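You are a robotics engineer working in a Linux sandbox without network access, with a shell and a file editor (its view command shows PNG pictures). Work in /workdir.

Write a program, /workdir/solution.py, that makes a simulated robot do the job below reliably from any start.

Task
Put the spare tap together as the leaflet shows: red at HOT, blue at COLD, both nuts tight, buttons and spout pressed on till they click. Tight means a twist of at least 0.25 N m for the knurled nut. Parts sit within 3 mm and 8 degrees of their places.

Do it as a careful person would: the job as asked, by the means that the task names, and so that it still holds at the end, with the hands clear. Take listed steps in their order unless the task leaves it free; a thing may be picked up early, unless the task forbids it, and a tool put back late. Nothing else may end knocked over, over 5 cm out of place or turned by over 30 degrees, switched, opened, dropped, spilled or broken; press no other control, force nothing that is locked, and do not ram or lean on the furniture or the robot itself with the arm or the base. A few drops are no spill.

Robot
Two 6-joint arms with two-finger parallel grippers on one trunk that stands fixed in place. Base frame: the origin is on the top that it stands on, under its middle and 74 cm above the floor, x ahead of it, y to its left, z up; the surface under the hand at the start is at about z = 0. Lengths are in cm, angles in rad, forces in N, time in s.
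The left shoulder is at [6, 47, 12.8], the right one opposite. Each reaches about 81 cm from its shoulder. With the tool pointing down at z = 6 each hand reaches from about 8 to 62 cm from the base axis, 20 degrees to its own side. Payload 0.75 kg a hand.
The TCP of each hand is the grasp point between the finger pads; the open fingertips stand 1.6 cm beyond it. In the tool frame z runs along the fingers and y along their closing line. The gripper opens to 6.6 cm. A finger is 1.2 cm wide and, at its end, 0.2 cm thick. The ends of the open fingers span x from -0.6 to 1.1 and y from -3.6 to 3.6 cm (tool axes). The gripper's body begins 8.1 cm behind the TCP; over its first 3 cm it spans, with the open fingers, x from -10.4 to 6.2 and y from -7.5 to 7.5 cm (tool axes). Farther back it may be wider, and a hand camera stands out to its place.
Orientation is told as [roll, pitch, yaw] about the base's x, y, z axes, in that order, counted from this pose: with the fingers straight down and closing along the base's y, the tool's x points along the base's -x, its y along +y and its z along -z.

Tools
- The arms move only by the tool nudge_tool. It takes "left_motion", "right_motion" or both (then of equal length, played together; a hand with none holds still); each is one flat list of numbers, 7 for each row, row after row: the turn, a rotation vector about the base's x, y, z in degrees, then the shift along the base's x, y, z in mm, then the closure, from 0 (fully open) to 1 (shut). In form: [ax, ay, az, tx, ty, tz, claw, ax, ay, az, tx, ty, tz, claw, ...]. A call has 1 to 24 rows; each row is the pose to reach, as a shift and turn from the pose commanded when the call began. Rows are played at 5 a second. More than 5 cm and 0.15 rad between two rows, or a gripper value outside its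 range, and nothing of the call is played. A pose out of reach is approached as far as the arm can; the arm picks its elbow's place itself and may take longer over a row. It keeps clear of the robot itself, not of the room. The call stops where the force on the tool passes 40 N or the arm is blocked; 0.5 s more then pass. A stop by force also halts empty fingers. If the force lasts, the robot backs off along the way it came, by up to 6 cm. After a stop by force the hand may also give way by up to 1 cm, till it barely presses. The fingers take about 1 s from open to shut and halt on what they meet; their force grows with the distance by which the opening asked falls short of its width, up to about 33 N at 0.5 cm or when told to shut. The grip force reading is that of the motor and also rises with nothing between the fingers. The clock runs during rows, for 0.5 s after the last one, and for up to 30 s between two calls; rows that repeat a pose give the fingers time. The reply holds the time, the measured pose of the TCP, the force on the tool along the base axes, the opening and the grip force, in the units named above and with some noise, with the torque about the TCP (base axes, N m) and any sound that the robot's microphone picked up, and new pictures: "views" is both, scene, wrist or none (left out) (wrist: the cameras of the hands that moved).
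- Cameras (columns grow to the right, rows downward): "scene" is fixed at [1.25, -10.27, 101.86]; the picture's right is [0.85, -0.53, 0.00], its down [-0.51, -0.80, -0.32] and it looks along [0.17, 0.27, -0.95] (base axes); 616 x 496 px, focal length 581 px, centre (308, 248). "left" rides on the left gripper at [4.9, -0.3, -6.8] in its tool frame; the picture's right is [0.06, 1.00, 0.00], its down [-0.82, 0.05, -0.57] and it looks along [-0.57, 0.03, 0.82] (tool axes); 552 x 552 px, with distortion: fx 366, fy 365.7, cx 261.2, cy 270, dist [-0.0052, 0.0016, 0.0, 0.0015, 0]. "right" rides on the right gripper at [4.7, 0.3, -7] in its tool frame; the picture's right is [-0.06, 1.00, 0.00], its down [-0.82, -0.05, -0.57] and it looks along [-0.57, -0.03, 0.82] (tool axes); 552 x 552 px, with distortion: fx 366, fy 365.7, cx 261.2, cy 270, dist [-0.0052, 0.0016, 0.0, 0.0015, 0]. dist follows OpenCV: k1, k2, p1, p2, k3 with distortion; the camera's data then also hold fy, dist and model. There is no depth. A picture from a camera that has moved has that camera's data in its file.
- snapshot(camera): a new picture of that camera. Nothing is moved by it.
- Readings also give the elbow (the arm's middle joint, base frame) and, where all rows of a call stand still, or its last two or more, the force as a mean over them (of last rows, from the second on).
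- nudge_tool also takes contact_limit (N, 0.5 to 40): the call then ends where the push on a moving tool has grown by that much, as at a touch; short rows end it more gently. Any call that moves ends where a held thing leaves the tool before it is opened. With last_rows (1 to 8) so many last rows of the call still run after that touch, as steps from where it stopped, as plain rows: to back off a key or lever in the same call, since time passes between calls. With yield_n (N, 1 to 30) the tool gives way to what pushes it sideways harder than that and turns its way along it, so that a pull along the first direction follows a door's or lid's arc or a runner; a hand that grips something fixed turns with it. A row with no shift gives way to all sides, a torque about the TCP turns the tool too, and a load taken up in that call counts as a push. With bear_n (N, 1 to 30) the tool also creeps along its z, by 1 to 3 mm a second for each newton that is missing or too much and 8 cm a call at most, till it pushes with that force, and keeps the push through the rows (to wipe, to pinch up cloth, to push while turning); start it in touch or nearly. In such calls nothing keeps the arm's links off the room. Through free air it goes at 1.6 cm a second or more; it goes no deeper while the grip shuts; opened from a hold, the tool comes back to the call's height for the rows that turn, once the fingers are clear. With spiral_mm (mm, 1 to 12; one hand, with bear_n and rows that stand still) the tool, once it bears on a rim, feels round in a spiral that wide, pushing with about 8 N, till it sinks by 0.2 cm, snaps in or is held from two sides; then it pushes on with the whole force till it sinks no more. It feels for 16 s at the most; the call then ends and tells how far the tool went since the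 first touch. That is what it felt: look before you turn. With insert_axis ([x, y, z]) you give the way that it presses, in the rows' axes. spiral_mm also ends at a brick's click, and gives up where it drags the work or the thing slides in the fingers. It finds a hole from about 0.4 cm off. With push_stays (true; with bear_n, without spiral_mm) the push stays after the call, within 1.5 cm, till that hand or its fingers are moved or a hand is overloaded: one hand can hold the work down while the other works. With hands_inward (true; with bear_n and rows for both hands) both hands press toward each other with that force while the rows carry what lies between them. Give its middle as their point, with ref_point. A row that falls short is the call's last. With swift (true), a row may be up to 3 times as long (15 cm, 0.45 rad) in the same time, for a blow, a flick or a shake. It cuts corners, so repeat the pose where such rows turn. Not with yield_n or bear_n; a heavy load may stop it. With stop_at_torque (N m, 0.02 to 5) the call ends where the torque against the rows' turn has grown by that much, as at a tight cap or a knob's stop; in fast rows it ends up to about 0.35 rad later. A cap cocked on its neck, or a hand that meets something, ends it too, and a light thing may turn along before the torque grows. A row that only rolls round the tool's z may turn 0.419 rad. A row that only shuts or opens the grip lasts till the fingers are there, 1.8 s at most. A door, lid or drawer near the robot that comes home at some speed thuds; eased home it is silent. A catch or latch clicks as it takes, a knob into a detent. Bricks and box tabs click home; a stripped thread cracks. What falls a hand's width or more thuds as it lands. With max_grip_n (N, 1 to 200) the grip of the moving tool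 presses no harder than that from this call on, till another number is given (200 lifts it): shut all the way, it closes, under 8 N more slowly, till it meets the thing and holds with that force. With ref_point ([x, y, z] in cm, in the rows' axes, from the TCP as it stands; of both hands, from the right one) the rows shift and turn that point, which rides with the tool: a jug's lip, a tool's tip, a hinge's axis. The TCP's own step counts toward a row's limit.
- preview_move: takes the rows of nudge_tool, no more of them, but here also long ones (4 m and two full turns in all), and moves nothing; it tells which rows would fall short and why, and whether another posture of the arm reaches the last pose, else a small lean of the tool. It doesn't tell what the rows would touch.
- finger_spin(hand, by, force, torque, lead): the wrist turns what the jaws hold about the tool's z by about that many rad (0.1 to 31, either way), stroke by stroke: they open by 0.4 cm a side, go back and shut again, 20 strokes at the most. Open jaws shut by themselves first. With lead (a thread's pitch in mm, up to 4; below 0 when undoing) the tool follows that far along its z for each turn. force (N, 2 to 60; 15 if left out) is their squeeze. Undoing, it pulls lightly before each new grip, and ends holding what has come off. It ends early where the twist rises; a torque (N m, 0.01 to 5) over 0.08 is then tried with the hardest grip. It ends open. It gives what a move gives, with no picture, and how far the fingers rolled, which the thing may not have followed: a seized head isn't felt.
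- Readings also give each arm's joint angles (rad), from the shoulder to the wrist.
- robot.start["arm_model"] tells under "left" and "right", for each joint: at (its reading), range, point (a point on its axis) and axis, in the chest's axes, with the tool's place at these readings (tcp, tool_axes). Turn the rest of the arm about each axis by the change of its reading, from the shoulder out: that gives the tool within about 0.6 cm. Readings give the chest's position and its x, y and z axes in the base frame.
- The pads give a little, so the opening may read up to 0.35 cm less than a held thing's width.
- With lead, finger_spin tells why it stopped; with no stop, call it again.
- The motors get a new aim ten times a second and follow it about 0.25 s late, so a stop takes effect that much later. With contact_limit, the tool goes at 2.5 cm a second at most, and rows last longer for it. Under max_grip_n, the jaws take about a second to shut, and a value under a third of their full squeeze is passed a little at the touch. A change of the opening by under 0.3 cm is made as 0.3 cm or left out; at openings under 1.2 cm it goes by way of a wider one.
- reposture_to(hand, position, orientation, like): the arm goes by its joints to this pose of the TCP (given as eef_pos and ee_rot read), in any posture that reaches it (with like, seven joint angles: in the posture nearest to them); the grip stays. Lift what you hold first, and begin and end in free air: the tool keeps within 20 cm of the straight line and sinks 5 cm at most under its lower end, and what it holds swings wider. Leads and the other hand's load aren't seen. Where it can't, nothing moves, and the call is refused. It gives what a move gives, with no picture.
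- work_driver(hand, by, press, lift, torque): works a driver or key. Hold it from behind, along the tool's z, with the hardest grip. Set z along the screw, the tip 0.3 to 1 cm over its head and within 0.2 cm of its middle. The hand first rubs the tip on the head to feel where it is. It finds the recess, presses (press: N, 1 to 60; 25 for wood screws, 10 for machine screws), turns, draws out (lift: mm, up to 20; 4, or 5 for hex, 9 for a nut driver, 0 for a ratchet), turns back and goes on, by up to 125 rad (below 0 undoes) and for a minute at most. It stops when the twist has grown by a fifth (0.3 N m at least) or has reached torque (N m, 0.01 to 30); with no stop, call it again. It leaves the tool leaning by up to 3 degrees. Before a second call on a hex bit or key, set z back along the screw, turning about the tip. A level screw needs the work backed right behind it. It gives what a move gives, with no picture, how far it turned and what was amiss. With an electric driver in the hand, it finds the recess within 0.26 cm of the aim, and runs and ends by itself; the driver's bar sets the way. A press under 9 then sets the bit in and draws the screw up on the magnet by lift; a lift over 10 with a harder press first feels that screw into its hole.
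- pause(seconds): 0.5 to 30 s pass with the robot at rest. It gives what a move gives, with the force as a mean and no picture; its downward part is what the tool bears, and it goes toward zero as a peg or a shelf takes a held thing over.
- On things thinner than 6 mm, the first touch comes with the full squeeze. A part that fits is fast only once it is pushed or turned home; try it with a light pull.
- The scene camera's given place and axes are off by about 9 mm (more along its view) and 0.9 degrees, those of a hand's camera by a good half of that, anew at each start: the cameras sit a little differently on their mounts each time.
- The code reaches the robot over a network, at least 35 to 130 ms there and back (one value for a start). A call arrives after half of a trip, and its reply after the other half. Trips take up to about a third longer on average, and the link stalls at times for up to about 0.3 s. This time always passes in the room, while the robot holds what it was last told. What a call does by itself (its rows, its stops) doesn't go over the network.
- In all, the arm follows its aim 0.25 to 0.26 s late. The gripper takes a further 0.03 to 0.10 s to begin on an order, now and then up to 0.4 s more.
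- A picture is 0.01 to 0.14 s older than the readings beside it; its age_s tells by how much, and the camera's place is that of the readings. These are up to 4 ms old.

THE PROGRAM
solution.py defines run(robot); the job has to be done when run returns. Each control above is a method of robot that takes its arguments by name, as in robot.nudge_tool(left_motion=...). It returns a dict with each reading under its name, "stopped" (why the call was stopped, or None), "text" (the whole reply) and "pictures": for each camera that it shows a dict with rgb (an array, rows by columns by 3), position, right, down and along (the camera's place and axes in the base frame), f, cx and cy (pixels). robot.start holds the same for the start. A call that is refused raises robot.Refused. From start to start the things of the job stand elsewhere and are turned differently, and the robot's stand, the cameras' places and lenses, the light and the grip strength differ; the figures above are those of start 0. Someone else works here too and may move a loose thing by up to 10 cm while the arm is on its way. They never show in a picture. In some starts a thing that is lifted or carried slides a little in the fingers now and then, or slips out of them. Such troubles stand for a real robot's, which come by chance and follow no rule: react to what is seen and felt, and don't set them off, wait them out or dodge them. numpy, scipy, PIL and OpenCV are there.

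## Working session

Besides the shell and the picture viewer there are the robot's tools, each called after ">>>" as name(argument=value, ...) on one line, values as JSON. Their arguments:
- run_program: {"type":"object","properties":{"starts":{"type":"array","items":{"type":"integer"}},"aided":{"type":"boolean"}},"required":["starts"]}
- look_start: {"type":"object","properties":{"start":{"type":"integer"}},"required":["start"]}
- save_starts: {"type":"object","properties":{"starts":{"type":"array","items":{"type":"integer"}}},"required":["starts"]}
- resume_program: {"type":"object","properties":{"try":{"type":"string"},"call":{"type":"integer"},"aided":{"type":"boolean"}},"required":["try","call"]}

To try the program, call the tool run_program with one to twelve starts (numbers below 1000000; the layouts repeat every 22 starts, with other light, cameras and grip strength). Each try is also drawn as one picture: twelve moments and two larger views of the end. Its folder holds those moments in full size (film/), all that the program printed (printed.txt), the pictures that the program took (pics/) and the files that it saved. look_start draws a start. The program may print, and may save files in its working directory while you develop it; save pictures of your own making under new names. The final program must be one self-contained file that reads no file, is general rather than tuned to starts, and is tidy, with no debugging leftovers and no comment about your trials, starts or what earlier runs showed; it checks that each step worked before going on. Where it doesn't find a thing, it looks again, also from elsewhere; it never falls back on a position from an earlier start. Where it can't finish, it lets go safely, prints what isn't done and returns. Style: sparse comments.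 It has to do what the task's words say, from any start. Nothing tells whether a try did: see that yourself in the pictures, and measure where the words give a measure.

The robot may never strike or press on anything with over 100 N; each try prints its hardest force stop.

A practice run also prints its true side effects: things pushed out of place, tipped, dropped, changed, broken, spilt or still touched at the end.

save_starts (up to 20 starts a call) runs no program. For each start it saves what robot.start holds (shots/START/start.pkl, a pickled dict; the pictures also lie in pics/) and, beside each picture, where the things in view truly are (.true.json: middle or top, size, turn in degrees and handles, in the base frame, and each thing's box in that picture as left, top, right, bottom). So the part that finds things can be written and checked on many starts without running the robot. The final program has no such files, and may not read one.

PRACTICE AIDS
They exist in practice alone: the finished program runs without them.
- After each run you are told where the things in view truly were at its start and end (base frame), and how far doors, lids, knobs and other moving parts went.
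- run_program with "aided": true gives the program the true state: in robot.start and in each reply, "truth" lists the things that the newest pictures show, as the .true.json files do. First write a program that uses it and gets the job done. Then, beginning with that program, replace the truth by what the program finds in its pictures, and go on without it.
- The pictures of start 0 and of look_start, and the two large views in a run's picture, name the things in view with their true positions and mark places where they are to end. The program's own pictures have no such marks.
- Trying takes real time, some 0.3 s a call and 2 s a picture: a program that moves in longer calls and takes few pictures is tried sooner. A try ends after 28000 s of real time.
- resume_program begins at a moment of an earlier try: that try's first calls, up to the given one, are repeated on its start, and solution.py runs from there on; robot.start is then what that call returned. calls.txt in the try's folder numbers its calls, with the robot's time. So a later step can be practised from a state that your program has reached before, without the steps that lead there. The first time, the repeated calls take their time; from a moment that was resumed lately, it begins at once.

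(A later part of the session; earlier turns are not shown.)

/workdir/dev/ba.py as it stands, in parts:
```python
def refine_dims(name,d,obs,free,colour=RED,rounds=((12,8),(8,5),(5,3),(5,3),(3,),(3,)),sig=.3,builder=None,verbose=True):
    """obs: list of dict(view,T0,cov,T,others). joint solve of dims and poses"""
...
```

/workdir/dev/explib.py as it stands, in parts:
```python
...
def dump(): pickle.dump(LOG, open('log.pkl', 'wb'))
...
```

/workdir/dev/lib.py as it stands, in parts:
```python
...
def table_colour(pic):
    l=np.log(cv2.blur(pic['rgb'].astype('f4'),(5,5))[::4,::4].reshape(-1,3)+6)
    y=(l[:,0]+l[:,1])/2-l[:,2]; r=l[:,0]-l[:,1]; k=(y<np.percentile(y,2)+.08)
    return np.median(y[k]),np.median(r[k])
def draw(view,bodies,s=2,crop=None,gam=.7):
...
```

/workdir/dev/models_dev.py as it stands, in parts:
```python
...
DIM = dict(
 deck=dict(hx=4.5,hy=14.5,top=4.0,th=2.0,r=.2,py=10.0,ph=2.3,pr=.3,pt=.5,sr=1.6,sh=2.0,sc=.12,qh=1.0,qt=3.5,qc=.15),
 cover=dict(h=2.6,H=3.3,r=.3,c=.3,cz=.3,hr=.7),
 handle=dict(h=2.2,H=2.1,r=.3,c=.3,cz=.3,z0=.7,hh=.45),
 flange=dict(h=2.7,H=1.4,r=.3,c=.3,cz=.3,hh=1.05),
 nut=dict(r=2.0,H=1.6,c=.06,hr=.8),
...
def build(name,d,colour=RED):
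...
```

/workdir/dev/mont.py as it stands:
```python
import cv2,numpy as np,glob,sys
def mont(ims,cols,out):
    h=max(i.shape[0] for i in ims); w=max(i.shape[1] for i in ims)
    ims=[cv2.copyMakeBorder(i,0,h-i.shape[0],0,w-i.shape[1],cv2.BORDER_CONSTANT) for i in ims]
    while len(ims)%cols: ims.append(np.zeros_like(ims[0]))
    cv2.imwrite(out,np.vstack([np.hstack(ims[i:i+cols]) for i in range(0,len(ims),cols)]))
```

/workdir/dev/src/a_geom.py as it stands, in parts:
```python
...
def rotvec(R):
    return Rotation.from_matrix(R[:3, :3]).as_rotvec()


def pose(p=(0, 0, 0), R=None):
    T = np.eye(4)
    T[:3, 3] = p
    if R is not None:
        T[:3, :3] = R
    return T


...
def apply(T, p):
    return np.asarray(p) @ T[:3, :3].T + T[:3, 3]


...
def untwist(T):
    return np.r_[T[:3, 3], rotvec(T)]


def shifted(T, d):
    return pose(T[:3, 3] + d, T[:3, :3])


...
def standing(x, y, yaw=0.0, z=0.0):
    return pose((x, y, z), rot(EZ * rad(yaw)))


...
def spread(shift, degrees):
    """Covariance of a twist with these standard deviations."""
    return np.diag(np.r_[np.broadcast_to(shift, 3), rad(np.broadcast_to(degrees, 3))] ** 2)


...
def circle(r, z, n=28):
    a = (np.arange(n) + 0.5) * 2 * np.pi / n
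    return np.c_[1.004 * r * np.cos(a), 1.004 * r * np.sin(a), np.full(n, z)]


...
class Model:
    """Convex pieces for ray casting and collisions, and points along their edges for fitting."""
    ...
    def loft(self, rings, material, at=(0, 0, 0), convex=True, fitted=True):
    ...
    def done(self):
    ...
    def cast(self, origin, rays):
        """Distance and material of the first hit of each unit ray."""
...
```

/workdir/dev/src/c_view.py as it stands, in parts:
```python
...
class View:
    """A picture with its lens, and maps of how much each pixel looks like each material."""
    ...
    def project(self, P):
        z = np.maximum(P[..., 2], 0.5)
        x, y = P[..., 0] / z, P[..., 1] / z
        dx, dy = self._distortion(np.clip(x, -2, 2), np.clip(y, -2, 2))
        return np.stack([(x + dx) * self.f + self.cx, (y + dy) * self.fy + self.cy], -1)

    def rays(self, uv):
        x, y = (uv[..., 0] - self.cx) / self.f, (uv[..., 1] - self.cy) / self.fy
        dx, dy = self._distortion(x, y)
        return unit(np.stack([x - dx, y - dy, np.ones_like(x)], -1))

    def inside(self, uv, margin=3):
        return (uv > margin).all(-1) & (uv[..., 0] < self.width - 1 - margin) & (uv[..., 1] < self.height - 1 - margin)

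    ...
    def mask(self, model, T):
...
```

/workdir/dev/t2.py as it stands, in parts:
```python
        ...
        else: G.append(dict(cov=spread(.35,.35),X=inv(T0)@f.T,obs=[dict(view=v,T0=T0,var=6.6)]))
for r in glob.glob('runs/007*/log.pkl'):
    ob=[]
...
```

```bash
cd /workdir; cat > dev/data1.py <<'EOF'
exec(open('/workdir/dev/lib.py').read()); exec(open('/workdir/dev/models_dev.py').read()); exec(open('/workdir/dev/ba.py').read())
DOWN=np.diag([-1.,1,-1])
def tool(o,h): return pose(o[h+'_eef_pos'],Rotation.from_euler('xyz',o[h+'_ee_rot']).as_matrix()@DOWN)
def fingers(gap,full=False):
    m=Model(.15)
    for s in (1,-1):
        def sec(z):
            t=(1.6-z)/4.1; x0,x1,y0,y1=-.13-1.485*t,.87+.81*t,.415*t-.005,.16+1.82*t
            return [[x1,s*(gap/2+y1),z],[x0,s*(gap/2+y1),z],[x0,s*(gap/2+y0),z],[x1,s*(gap/2+y0),z]]
        m.loft([sec(-5.6 if full else -2.5),sec(1.6)],DARK)
    m.done(); m.n1[m.points[:,2]<-2.2]=0
    return m
def loadrun(r):
    L=[(h,o) for h,p,R,o in pickle.load(open(r+'/log.pkl','rb')) if o['pictures']]
    out=[]; X={}; bal={}
    for h in('left','right'):
        os_=[o for hh,o in L if hh==h]
        bal[h]=np.median([table_colour(o['pictures'][h]) for o in os_],0)
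        fs=[]
        for o in os_[-5:]:
            v=View(o['pictures'][h],bal[h]); T0=inv(v.told)@tool(o,h); m=fingers(6.6)
            fs.append(max((fit(v,m,T0,spread([.42,.3,.52],.3),reaches=(25,12,5,3),start=T0@pose((x,y,0))) for x in(-.5,0,.5) for y in(-.4,0,.4)),key=lambda f:f.quality))
        X[h]=max(fs,key=lambda f:f.quality).T
        for o in os_:
            v=View(o['pictures'][h],bal[h]); v.blocked=cv2.dilate(v.mask(fingers(6.6,True),X[h]),np.ones((7,7))).astype('f4')
            out.append(dict(view=v,h=h,tool=tool(o,h),X=X[h],run=r,cam=tool(o,h)@inv(X[h]),o={k:o[k] for k in o if k not in('pictures','truth')}))
    return out
EOF
cat > dev/t3.py <<'EOF'
exec(open('/workdir/dev/data1.py').read())
D=dict(DIM['deck'],ph=2.2,pr=.25,sr=1.55); deck=build('deck',D); obs=[]
for r in ['runs/008_start4','runs/009_start10','runs/009_start17','runs/009_start18']:
    truth=pickle.load(open(r+'/truth.pkl','rb')); st=[t for t in truth if t['name']=='cartridge stand'][0]['centre']; W=standing(st[0]+12.5,st[1]-7)
    V=loadrun(r)
    for h in('left','right'):
        for o in [o for o in V if o['h']==h][:14]:
            T0=inv(o['cam'])@W
            f=max((fit(o['view'],deck,T0,spread(1.5,4),reaches=(25,12,5,3),start=T0@pose((x,y,0))) for x in (-1,0,1) for y in (-1,0,1)),key=lambda f:f.quality)
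            o.update(T0=T0,cov=spread(1.5,4),T=f.T,W=W); obs.append(o)
D=refine_dims('deck',D,obs,'hx hy th r ph pr pt sr sh qh qt qc sc'.split(),rounds=((12,8),(8,5),(5,3),(5,3),(3,),(3,)))
deck=build('deck',D)
pickle.dump([{k:v for k,v in o.items() if k!='view' and k!='fit'}|dict(info=o['fit'].info,q=o['fit'].quality) for o in obs],open('dev/deckobs.pkl','wb'))
for o in obs[:28]+obs[56:70]:
    true=o['W']@inv(o['T'])@o['X']; print(o['h'][0],o['tool'][:3,3].round(0),'dp',(true[:3,3]-o['tool'][:3,3]).round(2),'rot',np.degrees(rotvec(true@inv(o['tool']))).round(1),round(o['fit'].quality,2))
mont([draw(o['view'],[(deck,o['T'])],1)[150:] for o in obs[::19]],3,'pics/m1.png')
EOF
time python3 dev/t3.py
```

```text
deck hx=4.460(0.001) hy=14.455(0.002) th=1.721(0.007) r=0.092(0.010) ph=2.200(0.001) pr=0.237(0.004) pt=0.512(0.004) sr=1.554(0.003) sh=2.243(0.024) qh=0.868(0.002) qt=3.677(0.030) qc=0.220(0.032) sc=0.112(0.027) q [0.73 0.87 0.9  0.99]
l [30.  9. 24.] dp [-0.99  0.49 -0.11] rot [ 0.7  1.4 -1.4] 0.88
l [31.  7. 17.] dp [-0.91  0.53 -0.22] rot [ 0.9  1.1 -1.1] 0.87
l [28. 12. 23.] dp [-1.    0.45 -0.3 ] rot [ 1.   1.  -1.1] 0.86
l [31.  4. 22.] dp [-0.94  0.52 -0.07] rot [ 0.8  1.4 -1.4] 0.85
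l [33.  9. 23.] dp [-1.    0.49 -0.1 ] rot [ 0.5  1.6 -1.4] 0.92
l [33.  7. 16.] dp [-0.96  0.51 -0.07] rot [ 0.8  1.3 -1.1] 0.91
l [33.  7. 17.] dp [-0.98  0.49 -0.04] rot [ 0.7  1.6 -1.2] 0.92
l [34.  2. 14.] dp [-0.91  0.55 -0.15] rot [ 0.9  1.1 -1.1] 0.88
l [30. 20. 20.] dp [-0.99  0.4  -0.22] rot [ 0.7  1.2 -1. ] 0.73
l [30. 13. 20.] dp [-1.02  0.44 -0.1 ] rot [ 0.6  1.6 -1.1] 0.85
l [32.  7. 25.] dp [-1.08  0.51 -0.13] rot [ 0.7  1.2 -1.6] 0.93
l [33.  8. 26.] dp [-0.92  0.47 -0.04] rot [ 0.8  1.7 -1.6] 0.91
l [32.  8. 21.] dp [-0.97  0.47 -0.06] rot [ 0.7  1.7 -1.3] 0.89
l [34.  5. 21.] dp [-0.92  0.53 -0.08] rot [ 0.6  1.6 -1.5] 0.94
r [32. -3. 18.] dp [-1.04  0.03  0.06] rot [0.9 0.6 0. ] 0.92
r [30. -9. 15.] dp [-1.14  0.04  0.02] rot [ 0.9  0.2 -0.2] 0.78
r [29. -4. 18.] dp [-1.11  0.03  0.01] rot [ 0.8  0.3 -0.1] 0.86
r [27. -4. 22.] dp [-1.09  0.03  0.08] rot [0.8 0.6 0.1] 0.83
r [ 33. -10.  14.] dp [-1.11  0.07  0.03] rot [ 0.9  0.2 -0.3] 0.82
r [34. -1. 13.] dp [-1.06  0.05  0.04] rot [ 1.   0.6 -0.1] 0.91
r [31. -3. 14.] dp [-1.09  0.02  0.07] rot [ 0.7  0.2 -0.3] 0.9
r [33. -4. 23.] dp [-1.06  0.03  0.09] rot [0.9 0.5 0.2] 0.91
r [ 28. -15.  15.] dp [-1.11 -0.08  0.04] rot [ 0.8 -0.  -0.5] 0.73
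r [29. -1. 22.] dp [-1.07  0.01  0.08] rot [0.8 0.5 0.2] 0.86
r [33. -9. 13.] dp [-1.09 -0.    0.11] rot [ 0.9  0.1 -0.4] 0.88
r [32. -6. 19.] dp [-1.13  0.07  0.04] rot [0.8 0.2 0. ] 0.88
r [33. -9. 15.] dp [-1.13  0.01  0.04] rot [ 1.   0.1 -0.1] 0.87
r [31. -4. 23.] dp [-1.08  0.01  0.04] rot [0.9 0.4 0.2] 0.89
l [26.  4. 16.] dp [-1.16 -0.   -0.01] rot [-2.1  0.9  1.8] 0.87
l [28.  7. 19.] dp [-1.25 -0.04  0.09] rot [-2.   1.   1.8] 0.86
l [30.  6. 25.] dp [-1.29 -0.08 -0.  ] rot [-1.5  0.4  1.8] 0.92
l [32.  4. 21.] dp [-1.28 -0.06 -0.02] rot [-1.6  0.3  2. ] 0.9
l [33.  7. 16.] dp [-1.16 -0.15  0.08] rot [-1.2  1.4  2.2] 0.94
l [28.  4. 15.] dp [-1.25 -0.06 -0.03] rot [-1.8  0.5  2.1] 0.87
l [31. -1. 15.] dp [-1.22 -0.1   0.03] rot [-1.4  0.5  2.1] 0.96
l [30.  5. 15.] dp [-1.25 -0.08  0.  ] rot [-1.5  0.3  2.2] 0.93
l [31. -1. 15.] dp [-1.23 -0.11  0.04] rot [-1.4  0.4  2. ] 0.95
l [29.  3. 19.] dp [-1.22 -0.07  0.08] rot [-1.3  0.2  2.1] 0.93
l [25.  9. 15.] dp [-1.16 -0.01  0.03] rot [-2.   0.8  2. ] 0.85
l [32.  1. 14.] dp [-1.24 -0.09  0.06] rot [-1.6  0.4  2.1] 0.9
l [34.  6. 23.] dp [-1.17 -0.06 -0.06] rot [-1.4  1.1  1.9] 0.94
l [32. -1. 14.] dp [-1.19 -0.09  0.03] rot [-1.5  0.4  2. ] 0.9
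real	0m39.261s
user	0m36.225s
sys	0m2.726s
```

View /workdir/pics/m1.png

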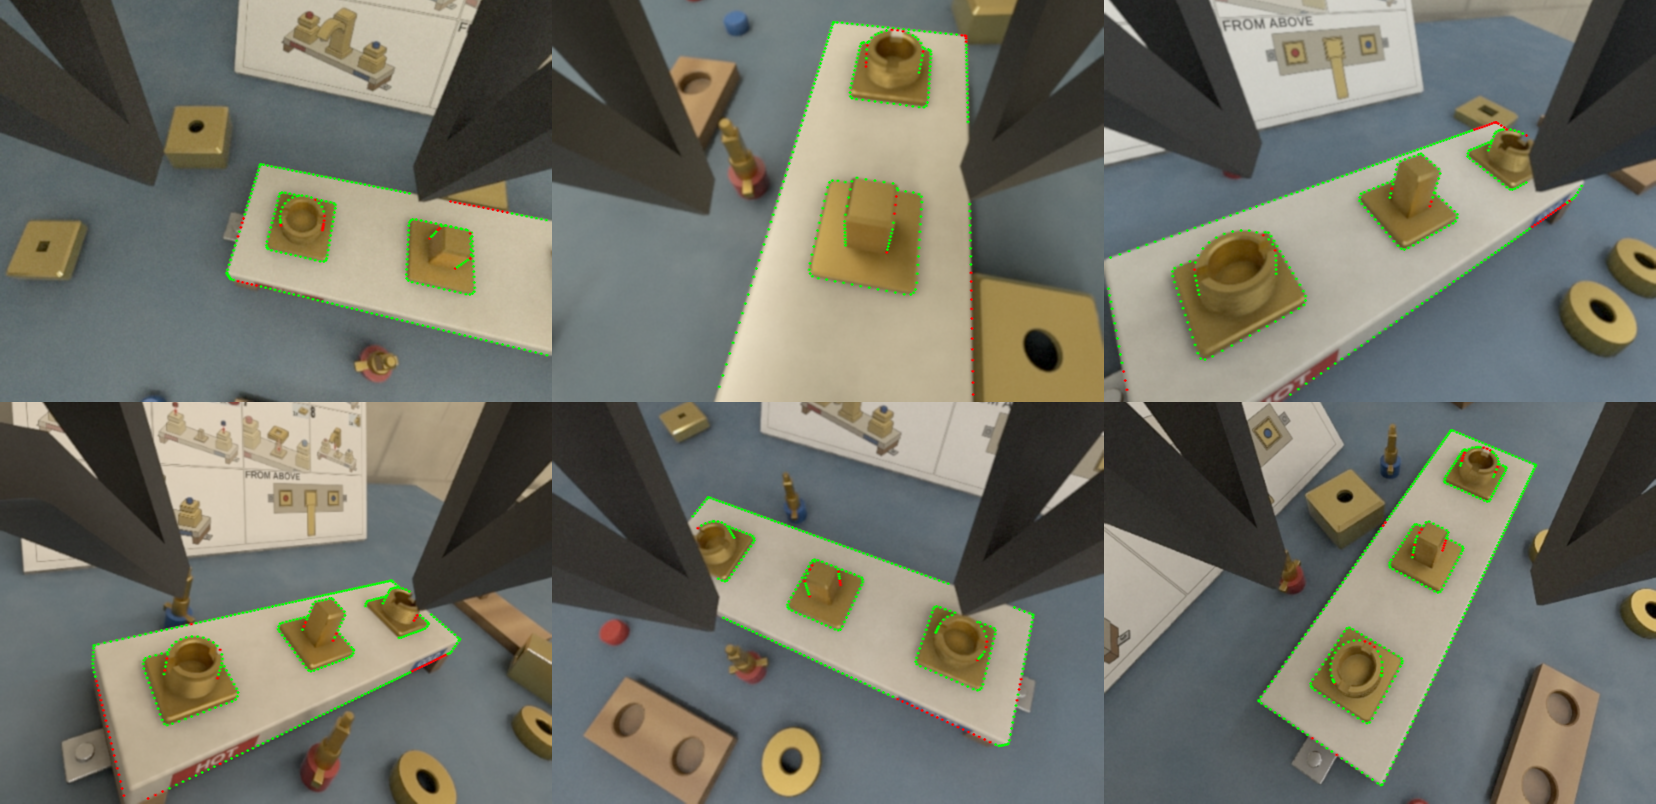

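```bash
cd /workdir; cat > dev/src/d_kin.py <<'EOF'


# -------------------------------------------------------------- kinematics

DOWN = np.diag([-1.0, 1, -1])


class Chain:
    """One arm's links, from the robot's own arm model. Joints: waist, shoulder, elbow, roll, wrist, spin."""

    def __init__(self, start, hand):
        model, used = start["arm_model"][hand], [0, 1, 3, 4, 5, 6]
        chest = pose(start["chest position"], np.array(start["chest axes"]).T)
        point = apply(chest, np.array(model["point"])[used])
        self.shoulder = point[1]
        self.upper, self.fore = norm(point[2] - point[1]), norm(point[4] - point[2])
        self.hand = norm(apply(chest, model["tcp"]) - point[4])
        self.side = 1 if hand == "left" else -1
        rise = np.arcsin((point[2, 2] - point[1, 2]) / self.upper)
        if (point[2] - point[1])[:2] @ (point[4] - point[1])[:2] < 0:
            rise = np.pi - rise
        self.crank = np.pi / 2 - rise - model["at"][1]
        limits = np.array(model["range"])[used]
        self.low, self.high = limits[:, 0], limits[:, 1]

    def frames(self, q):
        """Tool pose, and a point and the axis of each joint."""
        A = rot(EZ * q[0])
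        B = A @ rot(EY * (q[1] + self.crank - np.pi / 2))
        C = A @ rot(EY * (q[1] + q[2] - np.pi / 2))
        D = C @ rot(EX * q[3])
        E = D @ rot(EY * q[4])
        elbow = self.shoulder + B[:, 0] * self.upper
        wrist = elbow + C[:, 0] * self.fore
        R = E @ rot(EX * q[5]) @ np.array([[0, 0, 1.0], [0, 1, 0], [-1, 0, 0]])
        points = np.array([self.shoulder, self.shoulder, elbow, wrist, wrist, wrist])
        return pose(wrist + E[:, 0] * self.hand, R), points, np.array([EZ, A[:, 1], A[:, 1], C[:, 0], D[:, 1], E[:, 0]])

    def tool(self, q):
        return self.frames(q)[0]

    def jacobian(self, q):
        """Shift and turn of the TCP, in base axes, for each joint."""
        T, points, axes = self.frames(q)
        return np.vstack([np.cross(axes, T[:3, 3] - points).T, axes.T])

    def stretch(self, T):
        return norm(T[:3, 3] - T[:3, 2] * self.hand - self.shoulder)

    def joints(self, T):
        w = T[:3, 3] - T[:3, 2] * self.hand - self.shoulder
        a, b = self.upper, self.fore
        d = np.clip(norm(w), 5, a + b - 1e-3)
        waist = np.arctan2(w[1], w[0])
        rise = np.arctan2(w[2], np.hypot(w[0], w[1])) + np.arccos((a * a + d * d - b * b) / (2 * a * d))
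        bend = np.pi - np.arccos((a * a + b * b - d * d) / (2 * a * b))
        M = (rot(EZ * waist) @ rot(EY * (bend - rise))).T @ T[:3, :3]
        wrist, roll = np.arccos(np.clip(M[0, 2], -1, 1)), np.arctan2(M[1, 2], -M[2, 2])
        N = (rot(EX * roll) @ rot(EY * wrist)).T @ M
        return np.array([waist, np.pi / 2 - rise - self.crank, bend + self.crank, roll, wrist, np.arctan2(N[2, 1], N[1, 1])])
EOF
cat > dev/t4.py <<'EOF'
exec(open('/workdir/dev/lib.py').read())
st=pickle.load(open('shots/0/start.pkl','rb')); CH={h:Chain(st,h) for h in('left','right')}
for c in CH.values(): print(c.upper,c.fore,c.hand,c.crank,c.shoulder)
O=pickle.load(open('dev/deckobs.pkl','rb'))
o=O[0]; q=CH['left'].joints(o['tool']); print(q,o['o']['left_joint angles'],untwist(inv(CH['left'].tool(q))@o['tool']))
for r in sorted(set(o['run'] for o in O)):
  for h in CH:
    c=CH[h]; rows=[]; 
    for o in O:
        if o['run']!=r or o['h']!=h: continue
        W=shifted(o['W'],[1,0,0]); true=W@inv(o['T'])@o['X']; q=c.joints(o['tool']); J=c.jacobian(q)
        e=np.r_[true[:3,3]-o['tool'][:3,3],rotvec(true@inv(o['tool']))]
        R=o['tool'][:3,:3]; B=np.zeros((6,6)); B[:3,:3]=B[3:,3:]=R
        rows.append((e,J,B,q))
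    w=1/np.r_[[.03]*3,[rad(.15)]*3]
    for name,blocks in (('joint',(0,)),('joint+mount',(0,1)),('joint+mount+shift',(0,1,2))):
        A=np.vstack([np.hstack([(J,B,np.eye(6)[:,:3])[b] for b in blocks])*w[:,None] for e,J,B,q in rows]); y=np.concatenate([e*w for e,*_ in rows])
        pr=np.concatenate([([.05]*6,[.05]*3+[rad(.3)]*3,[1.]*3)[b] for b in blocks])
        x=np.linalg.solve(A.T@A+np.diag(1/pr**2),A.T@y); res=((y-A@x).reshape(-1,6)/w)*[10,10,10,57,57,57]
        if name!='joint': print(r[-7:],h[0],name[-5:],'dq deg',np.degrees(x[:6]).round(1),x[12:].round(2),'res mm/deg',res.std(0).round(2))
EOF
python3 dev/t4.py
```

```text
30.583390917293656 30.011234563076542 19.97094389356697 0.19575745864711883 [ 6.   47.01 12.81]
30.58335658491396 30.003129836735365 19.97168495645773 0.19588090863452134 [  6.   -46.99  12.81]
[-1.002  0.321  1.096  0.002  1.716 -1.184] [1.002, 0.321, 0.0, 1.096, -0.002, 1.716, 1.183] [ 0. -0.  0. -0.  0. -0.]
_start4 l mount dq deg [ 0.7  0.2 -0.1 -0.8  1.3  1.9] [] res mm/deg [0.47 0.2  0.4  0.08 0.13 0.06]
_start4 l shift dq deg [ 0.3 -0.   0.  -0.9  1.4  1.5] [ 0.35  0.12 -0.08] res mm/deg [0.39 0.2  0.31 0.06 0.12 0.06]
_start4 r mount dq deg [-0.2 -0.5  0.6  0.8 -0.6 -0.1] [] res mm/deg [0.19 0.25 0.26 0.07 0.15 0.05]
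_start4 r shift dq deg [-0.5 -0.3  0.3  0.8 -0.5 -0.4] [-0.24  0.05 -0.09] res mm/deg [0.17 0.22 0.2  0.06 0.14 0.05]
start10 l mount dq deg [-1.   0.3  0.1  2.3 -0.5 -1.3] [] res mm/deg [0.5  0.31 0.47 0.11 0.19 0.12]
start10 l shift dq deg [-0.5 -0.   0.1  2.2 -0.2 -0.8] [-0.33 -0.3  -0.26] res mm/deg [0.47 0.31 0.38 0.1  0.16 0.11]
start10 r mount dq deg [ 2.   0.4 -0.2 -4.  -0.6 -4. ] [] res mm/deg [0.54 0.28 0.24 0.08 0.16 0.05]
start10 r shift dq deg [ 1.5  0.2 -0.3 -4.1 -0.4 -4.4] [-0.28  0.25 -0.17] res mm/deg [0.43 0.29 0.19 0.09 0.15 0.05]
start17 l mount dq deg [ 0.  -0.4  0.4 -0.7 -0.5 -2.1] [] res mm/deg [0.33 0.23 0.5  0.08 0.15 0.09]
start17 l shift dq deg [ 0.2 -0.2 -0.  -0.8 -0.3 -1.9] [-0.2   0.04 -0.2 ] res mm/deg [0.34 0.18 0.4  0.09 0.14 0.09]
start17 r mount dq deg [-1.1 -1.3  1.4  4.  -1.4  0.2] [] res mm/deg [0.37 0.5  0.83 0.14 0.18 0.06]
start17 r shift dq deg [-1.5 -0.5  0.2  4.1 -1.1 -0.2] [-0.5  -0.25 -0.21] res mm/deg [0.3  0.32 0.28 0.1  0.16 0.06]
start18 l mount dq deg [ 0.5 -0.2  0.3 -0.9  0.7  0.9] [] res mm/deg [0.46 0.31 0.31 0.08 0.21 0.07]
start18 l shift dq deg [ 0.6 -0.3  0.2 -0.9  0.8  1. ] [-0.02 -0.07 -0.18] res mm/deg [0.46 0.28 0.29 0.08 0.21 0.07]
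start18 r mount dq deg [-0.1 -0.2  0.1 -0.3  0.3 -1.6] [] res mm/deg [0.26 0.31 0.45 0.08 0.1  0.04]
start18 r shift dq deg [-0.2 -0.6  0.4 -0.3  0.4 -1.7] [ 0.09  0.21 -0.19] res mm/deg [0.23 0.24 0.27 0.07 0.11 0.04]
```

```bash
cd /workdir; cat >> dev/data1.py <<'EOF'
_st=pickle.load(open('/workdir/shots/0/start.pkl','rb')); CH={h:Chain(_st,h) for h in('left','right')}
RUNS=['runs/008_start4','runs/009_start10','runs/009_start17','runs/009_start18']
def calibrated(r):
    O=pickle.load(open('dev/deckobs.pkl','rb')); V=loadrun(r)
    for h,c in CH.items():
        def A(o):
            R=o['tool'][:3,:3]; B=np.zeros((6,6)); B[:3,:3]=B[3:,3:]=R
            return np.hstack([c.jacobian(c.joints(o['tool'])),B,np.eye(6)[:,:3]])
        w=1/np.r_[[.03]*3,[rad(.15)]*3]; M=[];y=[]
        for o in O:
            if o['run']==r and o['h']==h:
                true=shifted(o['W'],[1,0,0])@inv(o['T'])@o['X']; M.append(A(o)*w[:,None]); y.append(w*np.r_[true[:3,3]-o['tool'][:3,3],rotvec(true@inv(o['tool']))])
        M=np.vstack(M); pr=np.r_[[.05]*9,[rad(.3)]*3,[.3]*3]; x=np.linalg.solve(M.T@M+np.diag(1/pr**2),M.T@np.concatenate(y))
        for o in V:
            if o['h']==h:
                e=A(o)@x; o['cam']=pose(o['tool'][:3,3]+e[:3],rot(e[3:])@o['tool'][:3,:3])@inv(o['X'])
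    return V
EOF
cat > dev/t5.py <<'EOF'
exec(open('/workdir/dev/data1.py').read())
KIND={'valve cover':'cover','square handle':'handle','spout flange':'flange','knurled nut':'nut','red button':'button','blue button':'button','red cartridge':'cart','blue cartridge':'cart'}
obs={k:[] for k in KIND.values()}
for r in RUNS:
    truth=pickle.load(open(r+'/truth.pkl','rb'))
    for o in calibrated(r):
        v=o['view']
        for t in truth:
            if t['name'] not in KIND: continue
            k=KIND[t['name']]; T0=inv(o['cam'])@standing(*t['centre'][:2],t['yaw']); col=BLUE if 'blue' in t['name'] else RED
            if norm(T0[:3,3])>24 or not v.inside(v.project(T0[None,:3,3]),50)[0] or T0[2,3]<5: continue
            cov=spread([.4,.4,.15],[.6,.6,2]); f=fit(v,build(k,DIM[k],col),T0,cov,reaches=(12,8,5))
            if f.seen>.8 and f.quality>.35: obs[k].append(dict(view=v,T0=T0,cov=cov,T=f.T,var=col))
FREE=dict(cover='h H r c cz hr',handle='h H r c cz z0 hh',flange='h H r c cz hh',nut='r H c hr',button='r H c cz',cart='r bh lx ly l0 l1 cr ch sh st tr H')
ims=[]
for k in obs:
    print(len(obs[k]),end=' '); D=refine_dims(k,DIM[k],obs[k],FREE[k].split(),rounds=((8,5),(5,),(5,3),(5,3),(3,),(3,)),sig=.2)
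    for o in sorted(obs[k],key=lambda o:norm(o['T'][:3,3]))[:(8 if k=='cart' else 2):1]: ims.append(draw(o['view'],[(build(k,D,o['var']),o['T'])],2 if k not in('cart','button') else 3,crop=330))
mont(ims[:15],5,'pics/m1.png')
EOF
time python3 dev/t5.py
```

```text
18 cover h=2.593(0.007) H=3.263(0.017) r=0.252(0.013) c=0.300(0.011) cz=0.440(0.014) hr=0.733(0.003) q [0.63 0.87 0.94 0.99]
12 handle h=2.202(0.017) H=2.061(0.117) r=0.249(0.017) c=0.300(0.200) cz=0.267(0.018) z0=0.681(0.127) hh=0.433(0.005) q [0.59 0.84 0.89 0.98]
6 flange h=2.718(0.015) H=1.238(0.053) r=0.235(0.021) c=0.300(0.200) cz=0.336(0.027) hh=0.968(0.005) q [0.78 0.78 0.79 0.98]
28 nut r=1.878(0.006) H=1.617(0.016) c=-0.038(0.017) hr=0.756(0.003) q [0.7  0.91 0.95 0.96]
34 button r=0.980(0.004) H=1.136(0.041) c=0.087(0.026) cz=0.197(0.045) q [0.67 0.87 0.91 0.96]
37 cart r=1.039(0.003) bh=1.700(0.015) lx=1.438(0.006) ly=0.241(0.004) l0=1.684(0.020) l1=1.684(0.016) cr=0.648(0.003) ch=3.066(0.024) sh=0.381(0.002) st=5.317(0.020) tr=0.297(0.003) H=6.104(0.020) q [0.7  0.8  0.83 0.9 ]
real	0m16.608s
user	0m14.577s
sys	0m2.101s
```

View /workdir/pics/m1.png

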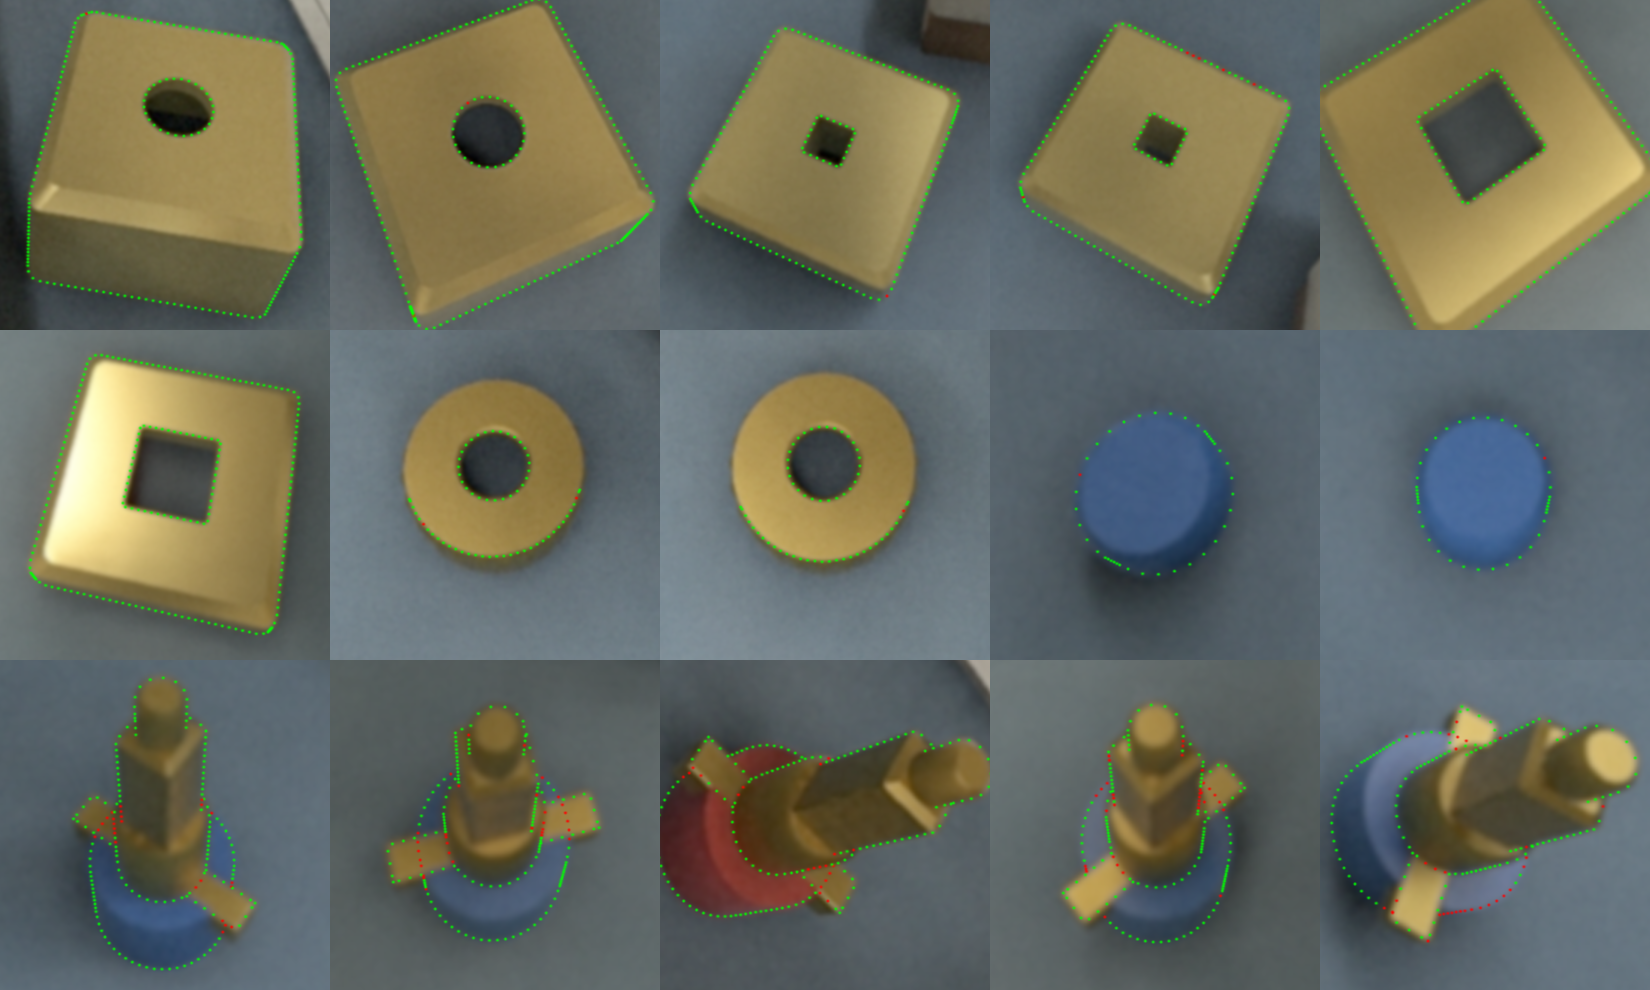

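```bash
cd /workdir; cat > dev/t6.py <<'EOF'
exec(open('/workdir/dev/data1.py').read())
ims=[]
for r in RUNS:
    truth=pickle.load(open(r+'/truth.pkl','rb')); t=[t for t in truth if t['name']=='tap spout'][0]; c=[]
    for o in calibrated(r):
        P=apply(inv(o['cam']),t['centre']); uv=o['view'].project(P[None])[0]
        if norm(P)<27 and abs(uv[0]-261)<60 and 100<uv[1]<260 and P[2]>0:
            im=(255*(o['view'].rgb[...,::-1]/255.)**.7).astype('uint8'); c.append(cv2.resize(cv2.getRectSubPix(im,(290,290),tuple(map(float,uv.round())))[::-1,::-1],None,fx=1.4,fy=1.4))
    ims+=c[:2]
mont(ims[:8],4,'pics/m1.png')
EOF
python3 dev/t6.py
```

```text
(no output)
```

View /workdir/pics/m1.png

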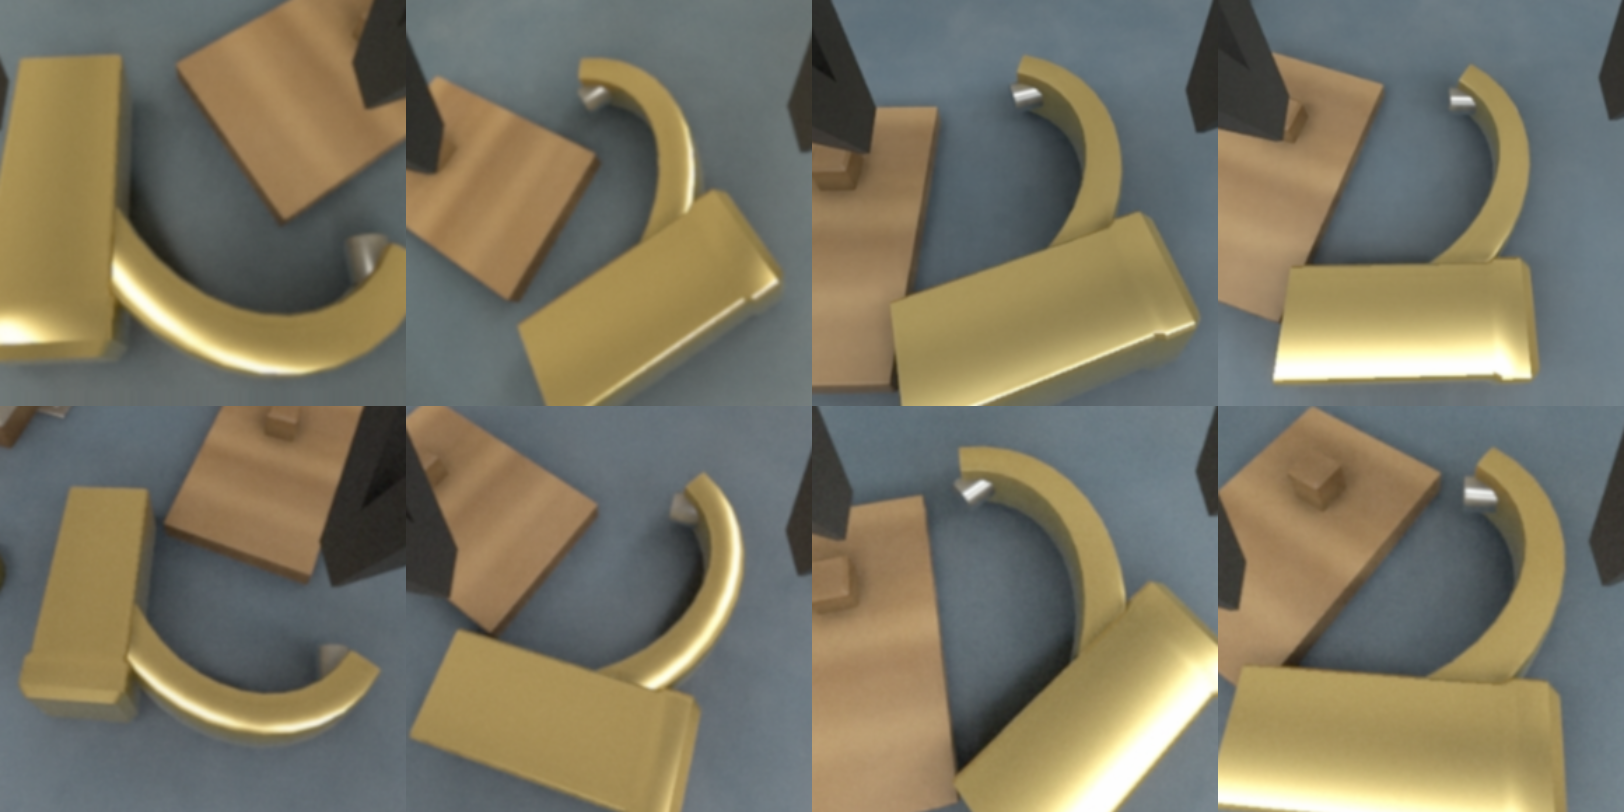

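```bash
cd /workdir; cat > dev/t7.py <<'EOF'
exec(open('/workdir/dev/data1.py').read())
KIND={'valve cover':'cover','square handle':'handle','spout flange':'flange','knurled nut':'nut','red button':'button','blue button':'button','red cartridge':'cart','blue cartridge':'cart'}
import collections
S=collections.defaultdict(list)
deck=build('deck',dict(DIM['deck'],ph=2.2,pr=.25,sr=1.55,sh=2.2,qh=.87,th=1.7))
for r in RUNS:
    truth=pickle.load(open(r+'/truth.pkl','rb')); st=[t for t in truth if t['name']=='cartridge stand'][0]['centre']
    for o in calibrated(r)[::2]:
        v=o['view']; C=inv(o['cam']); B=[(deck,C@standing(st[0]+13.5,st[1]-7))]
        for t in truth:
            T=C@standing(*t['centre'][:2],t['yaw'])
            if t['name'] in KIND: B.append((build(KIND[t['name']],DIM[KIND[t['name']]],BLUE if 'blue' in t['name'] else RED),T))
            elif t['name']=='cartridge stand': B.append((Model().box((-5,-2.2,0),(5,2.2,1.4),WOOD).done(),T))
            elif t['name']=='spout stand': B.append((Model().box((-4,-6.2,0),(4,6.2,1.4),WOOD).done(),T))
            elif t['name']=='tap spout': B.append((Model().box((-7,-7,0),(7,7,4.4),HOLE).done(),T))
        uv=np.stack(np.meshgrid(np.arange(0,552,3.),np.arange(0,552,3.)),-1); R=v.rays(uv.reshape(-1,2)); d,m=cast(B,R); m=m.reshape(184,184)
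        W=R@o['cam'][:3,:3].T; P=o['cam'][:3,3]-W*o['cam'][2,3]/W[:,2:]; ok=((P[:,0]>10)&(P[:,0]<st[0]+25)&(abs(P[:,1])<36)&(W[:,2]<0)).reshape(184,184)&(v.blocked[::3,::3]==0)
        M=v.maps[::3,::3]; tl=np.median(M[...,2][ok&(m==0)])
        for k in range(6):
            e=cv2.erode(((m==k)&ok).astype('u1'),np.ones((5,5)))>0; S[k].append(M[e]-[0,0,tl])
            if k==0: S['tablelight'].append([[tl]*3])
        S[6].append(M[cv2.erode(v.blocked[::3,::3],np.ones((9,9)))>0]-[0,0,tl])
im=np.zeros((500,900,3),'u1'); col=[(200,150,100),(0,220,220),(255,255,255),(0,0,255),(255,0,0),(60,120,200),(0,160,0)]
for k in S:
    a=np.vstack(S[k]); print(k,len(a),*[np.percentile(a[:,i],[1,10,50,90,99]).round(2) for i in range(3)])
    if k in range(7):
        for y,rr,l in a[np.random.permutation(len(a))[:3000]]: cv2.circle(im,(int(250+y*300),int(380-rr*280)),0,col[k],-1)
for y in(-.5,0,.5,1,1.5): cv2.line(im,(int(250+y*300),490),(int(250+y*300),499),(255,255,255))
for y in(0,.5,1): cv2.line(im,(0,int(380-y*280)),(10,int(380-y*280)),(255,255,255))
cv2.imwrite('pics/m1.png',im)
EOF
python3 dev/t7.py
```

```text
0 958131 [-0.04 -0.02  0.    0.02  0.13] [-0.04 -0.02  0.    0.02  0.07] [-0.64 -0.23  0.01  0.14  0.24]
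tablelight 122 [4.2  4.34 4.43 4.55 4.65] [4.2  4.34 4.43 4.55 4.65] [4.2  4.34 4.43 4.55 4.65]
1 129106 [0.04 0.8  1.08 1.41 1.97] [0.04 0.29 0.4  0.49 0.65] [-1.73 -0.82 -0.21  0.28  0.81]
2 256372 [0.27 0.31 0.33 0.36 0.38] [0.18 0.2  0.21 0.22 0.23] [0.02 0.43 0.63 0.77 1.01]
3 1851 [0.48 0.5  0.8  0.88 0.92] [0.68 0.71 1.15 1.22 1.28] [-1.13 -0.62 -0.14  0.3   0.39]
4 873 [-0.63 -0.58 -0.51 -0.4  -0.19] [-0.43 -0.37 -0.28 -0.17  0.  ] [-1.27 -0.79 -0.11  0.04  0.38]
5 50486 [0.44 0.55 0.69 0.77 1.05] [0.32 0.36 0.41 0.45 0.56] [-1.24 -0.34  0.17  0.35  0.46]
6 731126 [0.01 0.19 0.27 0.34 0.41] [0.   0.13 0.18 0.22 0.27] [-1.81 -1.48 -1.14 -0.82  0.2 ]
```

View /workdir/pics/m1.png

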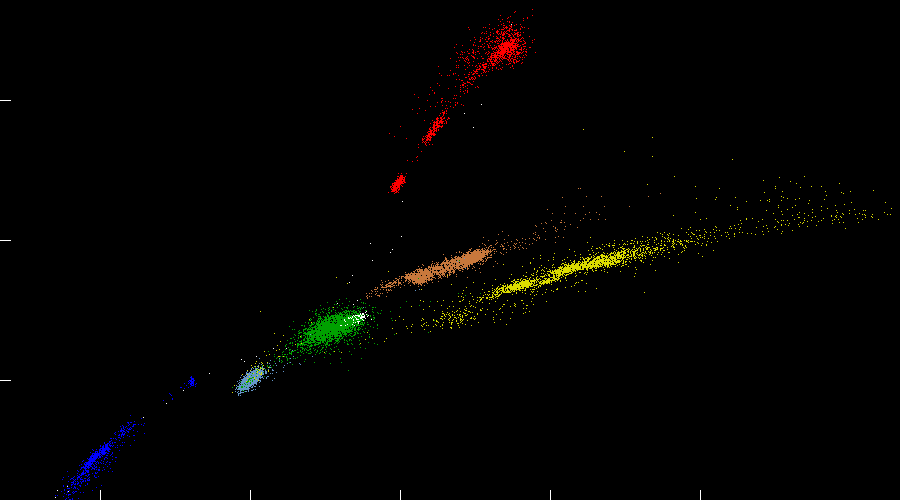

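```bash
cd /workdir; cat > dev/t8.py <<'EOF'
exec(open('/workdir/dev/data1.py').read())
np.set_printoptions(precision=1)
for r in sorted(glob.glob('runs/007*'))+RUNS:
    L=pickle.load(open(r+'/log.pkl','rb'))
    for h,c in CH.items():
        rows=[];pq=None
        for hh,p,R,o in L:
            if hh!=h: continue
            qc=c.joints(pose(p,R)); qm=c.joints(tool(o,h)); J=c.jacobian(qm); tau=J.T@np.r_[np.array(o[h+'_force'])/100,o[h+'_moment']]
            if pq is not None and np.abs(qm-qc).max()<.06: rows.append((qm-pq,qm-qc,tau,qm))
            pq=qm
        dm,e,tau,q=map(np.array,zip(*rows)); s=''
        for j in range(6):
            up,dn=e[dm[:,j]>.015,j]*1000,e[dm[:,j]<-.015,j]*1000
            k=np.polyfit(e[:,j],tau[:,j],1)
            s+=f' |{np.median(up):5.1f}±{up.std():.1f} {np.median(dn):5.1f}±{dn.std():.1f} k{k[0]:4.0f}'
        print(r[5:].replace('start',''),h[0],s)
        if r==RUNS[0] and h=='left':
            for j in (1,2,4):
              for sg in (1,-1):
                k=dm[:,j]*sg>.015; A=np.c_[np.ones(len(q)),np.sin(q[:,1]+.196),np.sin(q[:,1]+q[:,2]),np.sin(q[:,1]+q[:,2]+q[:,4])][k]; x=np.linalg.lstsq(A,e[k,j]*1000,rcond=None)[0]; print('   j',j,sg,x,(e[k,j]*1000-A@x).std().round(1))
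EOF
python3 dev/t8.py
```

```text
007_13 l  | -4.2±4.7   1.7±2.7 k   1 |-22.0±4.7   3.4±9.0 k  -9 |  1.5±8.3  17.7±6.6 k 121 | -0.9±9.1  -1.4±10.7 k   1 |  0.1±8.1  11.9±7.0 k -14 | -3.2±7.8   0.9±5.0 k   0
007_13 r  | -2.3±4.6   2.2±2.4 k   7 |-23.1±6.3   0.9±10.0 k   1 | -1.9±8.5  17.6±8.6 k  91 | -0.9±15.9   2.6±10.4 k   1 |  2.6±7.9   8.5±7.4 k -31 | -2.8±9.8   0.4±10.6 k   0
007_17 l  |  3.1±5.4   7.4±3.4 k  -6 |-28.1±6.3   7.4±11.2 k   1 | -1.3±8.2  16.4±12.2 k  47 | -6.8±8.3  -2.0±10.9 k   4 | -1.3±11.3  10.5±12.2 k  -7 |  2.3±6.4   6.0±5.9 k   0
007_17 r  | -3.2±3.4   2.8±3.4 k  11 |-15.4±7.0  13.2±9.1 k  -4 |  4.4±9.0  17.7±7.8 k  94 | -0.5±19.7   3.3±10.1 k   0 | -3.4±6.8  -1.0±7.0 k  -3 | -3.1±8.9   3.0±18.1 k   0
007_24 l  |-11.6±4.0  -5.5±3.1 k   9 |-11.8±5.7   8.3±9.8 k  -5 | -2.2±10.1  11.3±8.6 k  85 | 12.8±1.4  17.5±9.3 k   0 |  0.1±8.3   3.5±6.1 k -10 |-12.5±7.2  -5.1±4.6 k  -0
007_24 r  |  2.3±2.6   8.8±4.0 k  -9 | -9.3±5.8  18.0±10.3 k  -6 |  0.5±7.0  15.0±5.9 k 109 |-10.4±3.5  -7.7±2.7 k   4 | -4.6±6.1   2.5±5.8 k -36 |  6.5±4.1  12.5±6.5 k   1
007_5 l  |  1.7±5.0   4.1±4.4 k  -1 |-22.1±5.1  -5.9±6.9 k  -4 |  8.5±9.2  20.5±9.2 k  63 | -4.3±3.3  -3.5±8.6 k   1 | -0.2±10.7  12.3±7.8 k   4 |  4.4±7.1   6.0±5.8 k   0
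007_5 r  | -3.5±3.1   4.1±2.2 k  29 |-20.3±6.4   7.8±12.4 k   0 |  0.2±7.1  11.9±7.1 k  99 | -3.0±20.5   1.7±14.1 k  -1 |  2.4±8.8   6.3±10.2 k -16 | -2.5±10.5   3.5±7.1 k   0
008_4 l  |  8.1±8.5   4.0±10.8 k  -3 |-23.6±14.0  15.4±15.0 k   1 |-14.0±15.3   4.6±14.7 k  29 | 12.3±13.1 -21.6±7.3 k   1 |  9.8±13.6  22.2±17.2 k -22 |  5.3±9.7   4.7±13.4 k   0
   j 1 1 [-24.6  36.5 -10.3 -26.4] 9.7
   j 1 -1 [-181.4   31.3  196.5   -2.3] 6.9
   j 2 1 [ 24.   23.6 -43.8  11.4] 13.6
   j 2 -1 [-93.6 -38.5 117.1 -60.6] 13.0
   j 4 1 [ 13.6 -15.6   5.6  50.6] 12.6
   j 4 -1 [-31.8 -50.1  66.8  17.3] 10.1
008_4 r  |  4.1±6.1   1.6±6.3 k   4 | -5.5±7.1  15.9±9.3 k  -5 |  1.3±7.2   9.0±8.2 k  75 | 11.4±9.1 -14.7±7.2 k   0 |  0.6±7.4   2.1±9.1 k -36 |  4.4±6.9   1.5±9.3 k   0
009_10 l  |  5.6±8.1   5.0±8.3 k  -4 |-17.4±11.0  17.1±11.7 k  -3 | -1.9±10.2   7.8±17.0 k  27 | 11.0±13.2 -23.4±5.4 k   1 | 14.2±17.3   7.2±15.7 k  -1 |  7.1±13.1   4.3±14.6 k   0
009_10 r  | -3.7±6.3  -7.4±9.9 k  -3 |-14.8±5.2   7.4±13.7 k  -9 | -3.5±12.1   7.9±7.9 k  83 | 17.0±7.5  -3.0±8.6 k   3 |  6.2±8.5   8.7±10.8 k -29 | -4.8±10.9  -7.0±11.3 k   1
009_17 l  |  5.7±3.8   4.5±5.7 k   4 |-27.6±12.3  10.1±15.4 k -15 | -9.5±11.3  21.4±21.0 k  52 |  1.0±12.5 -21.9±8.2 k   1 |  9.6±19.5  19.1±17.6 k -28 | 10.3±8.3  10.1±9.8 k  -1
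009_17 r  | -0.3±7.6  -3.9±7.3 k   5 |-14.7±6.1  10.0±14.7 k  -4 |  2.0±10.5  11.9±11.0 k  78 | 12.3±10.8  -2.2±9.9 k   1 |  4.3±12.1   4.6±9.7 k -28 | -3.5±12.8  -5.0±6.6 k  -1
009_18 l  |  3.5±6.1  -0.9±6.7 k   4 |-14.2±15.8  15.0±14.8 k -10 | -0.6±9.2  16.5±26.1 k   5 | 12.5±11.6 -21.1±9.5 k  -0 |  2.7±20.6   7.7±14.4 k  11 |  2.4±12.6   3.2±15.4 k   0
009_18 r  | -0.7±6.0  -0.9±4.9 k  -3 | -8.8±4.2  22.8±11.8 k  -8 | -2.8±4.1  14.8±8.0 k 135 | 13.0±8.9  -6.3±7.1 k   2 | -3.1±7.9   3.2±7.5 k -74 | -1.7±5.8   1.4±10.3 k   1
```

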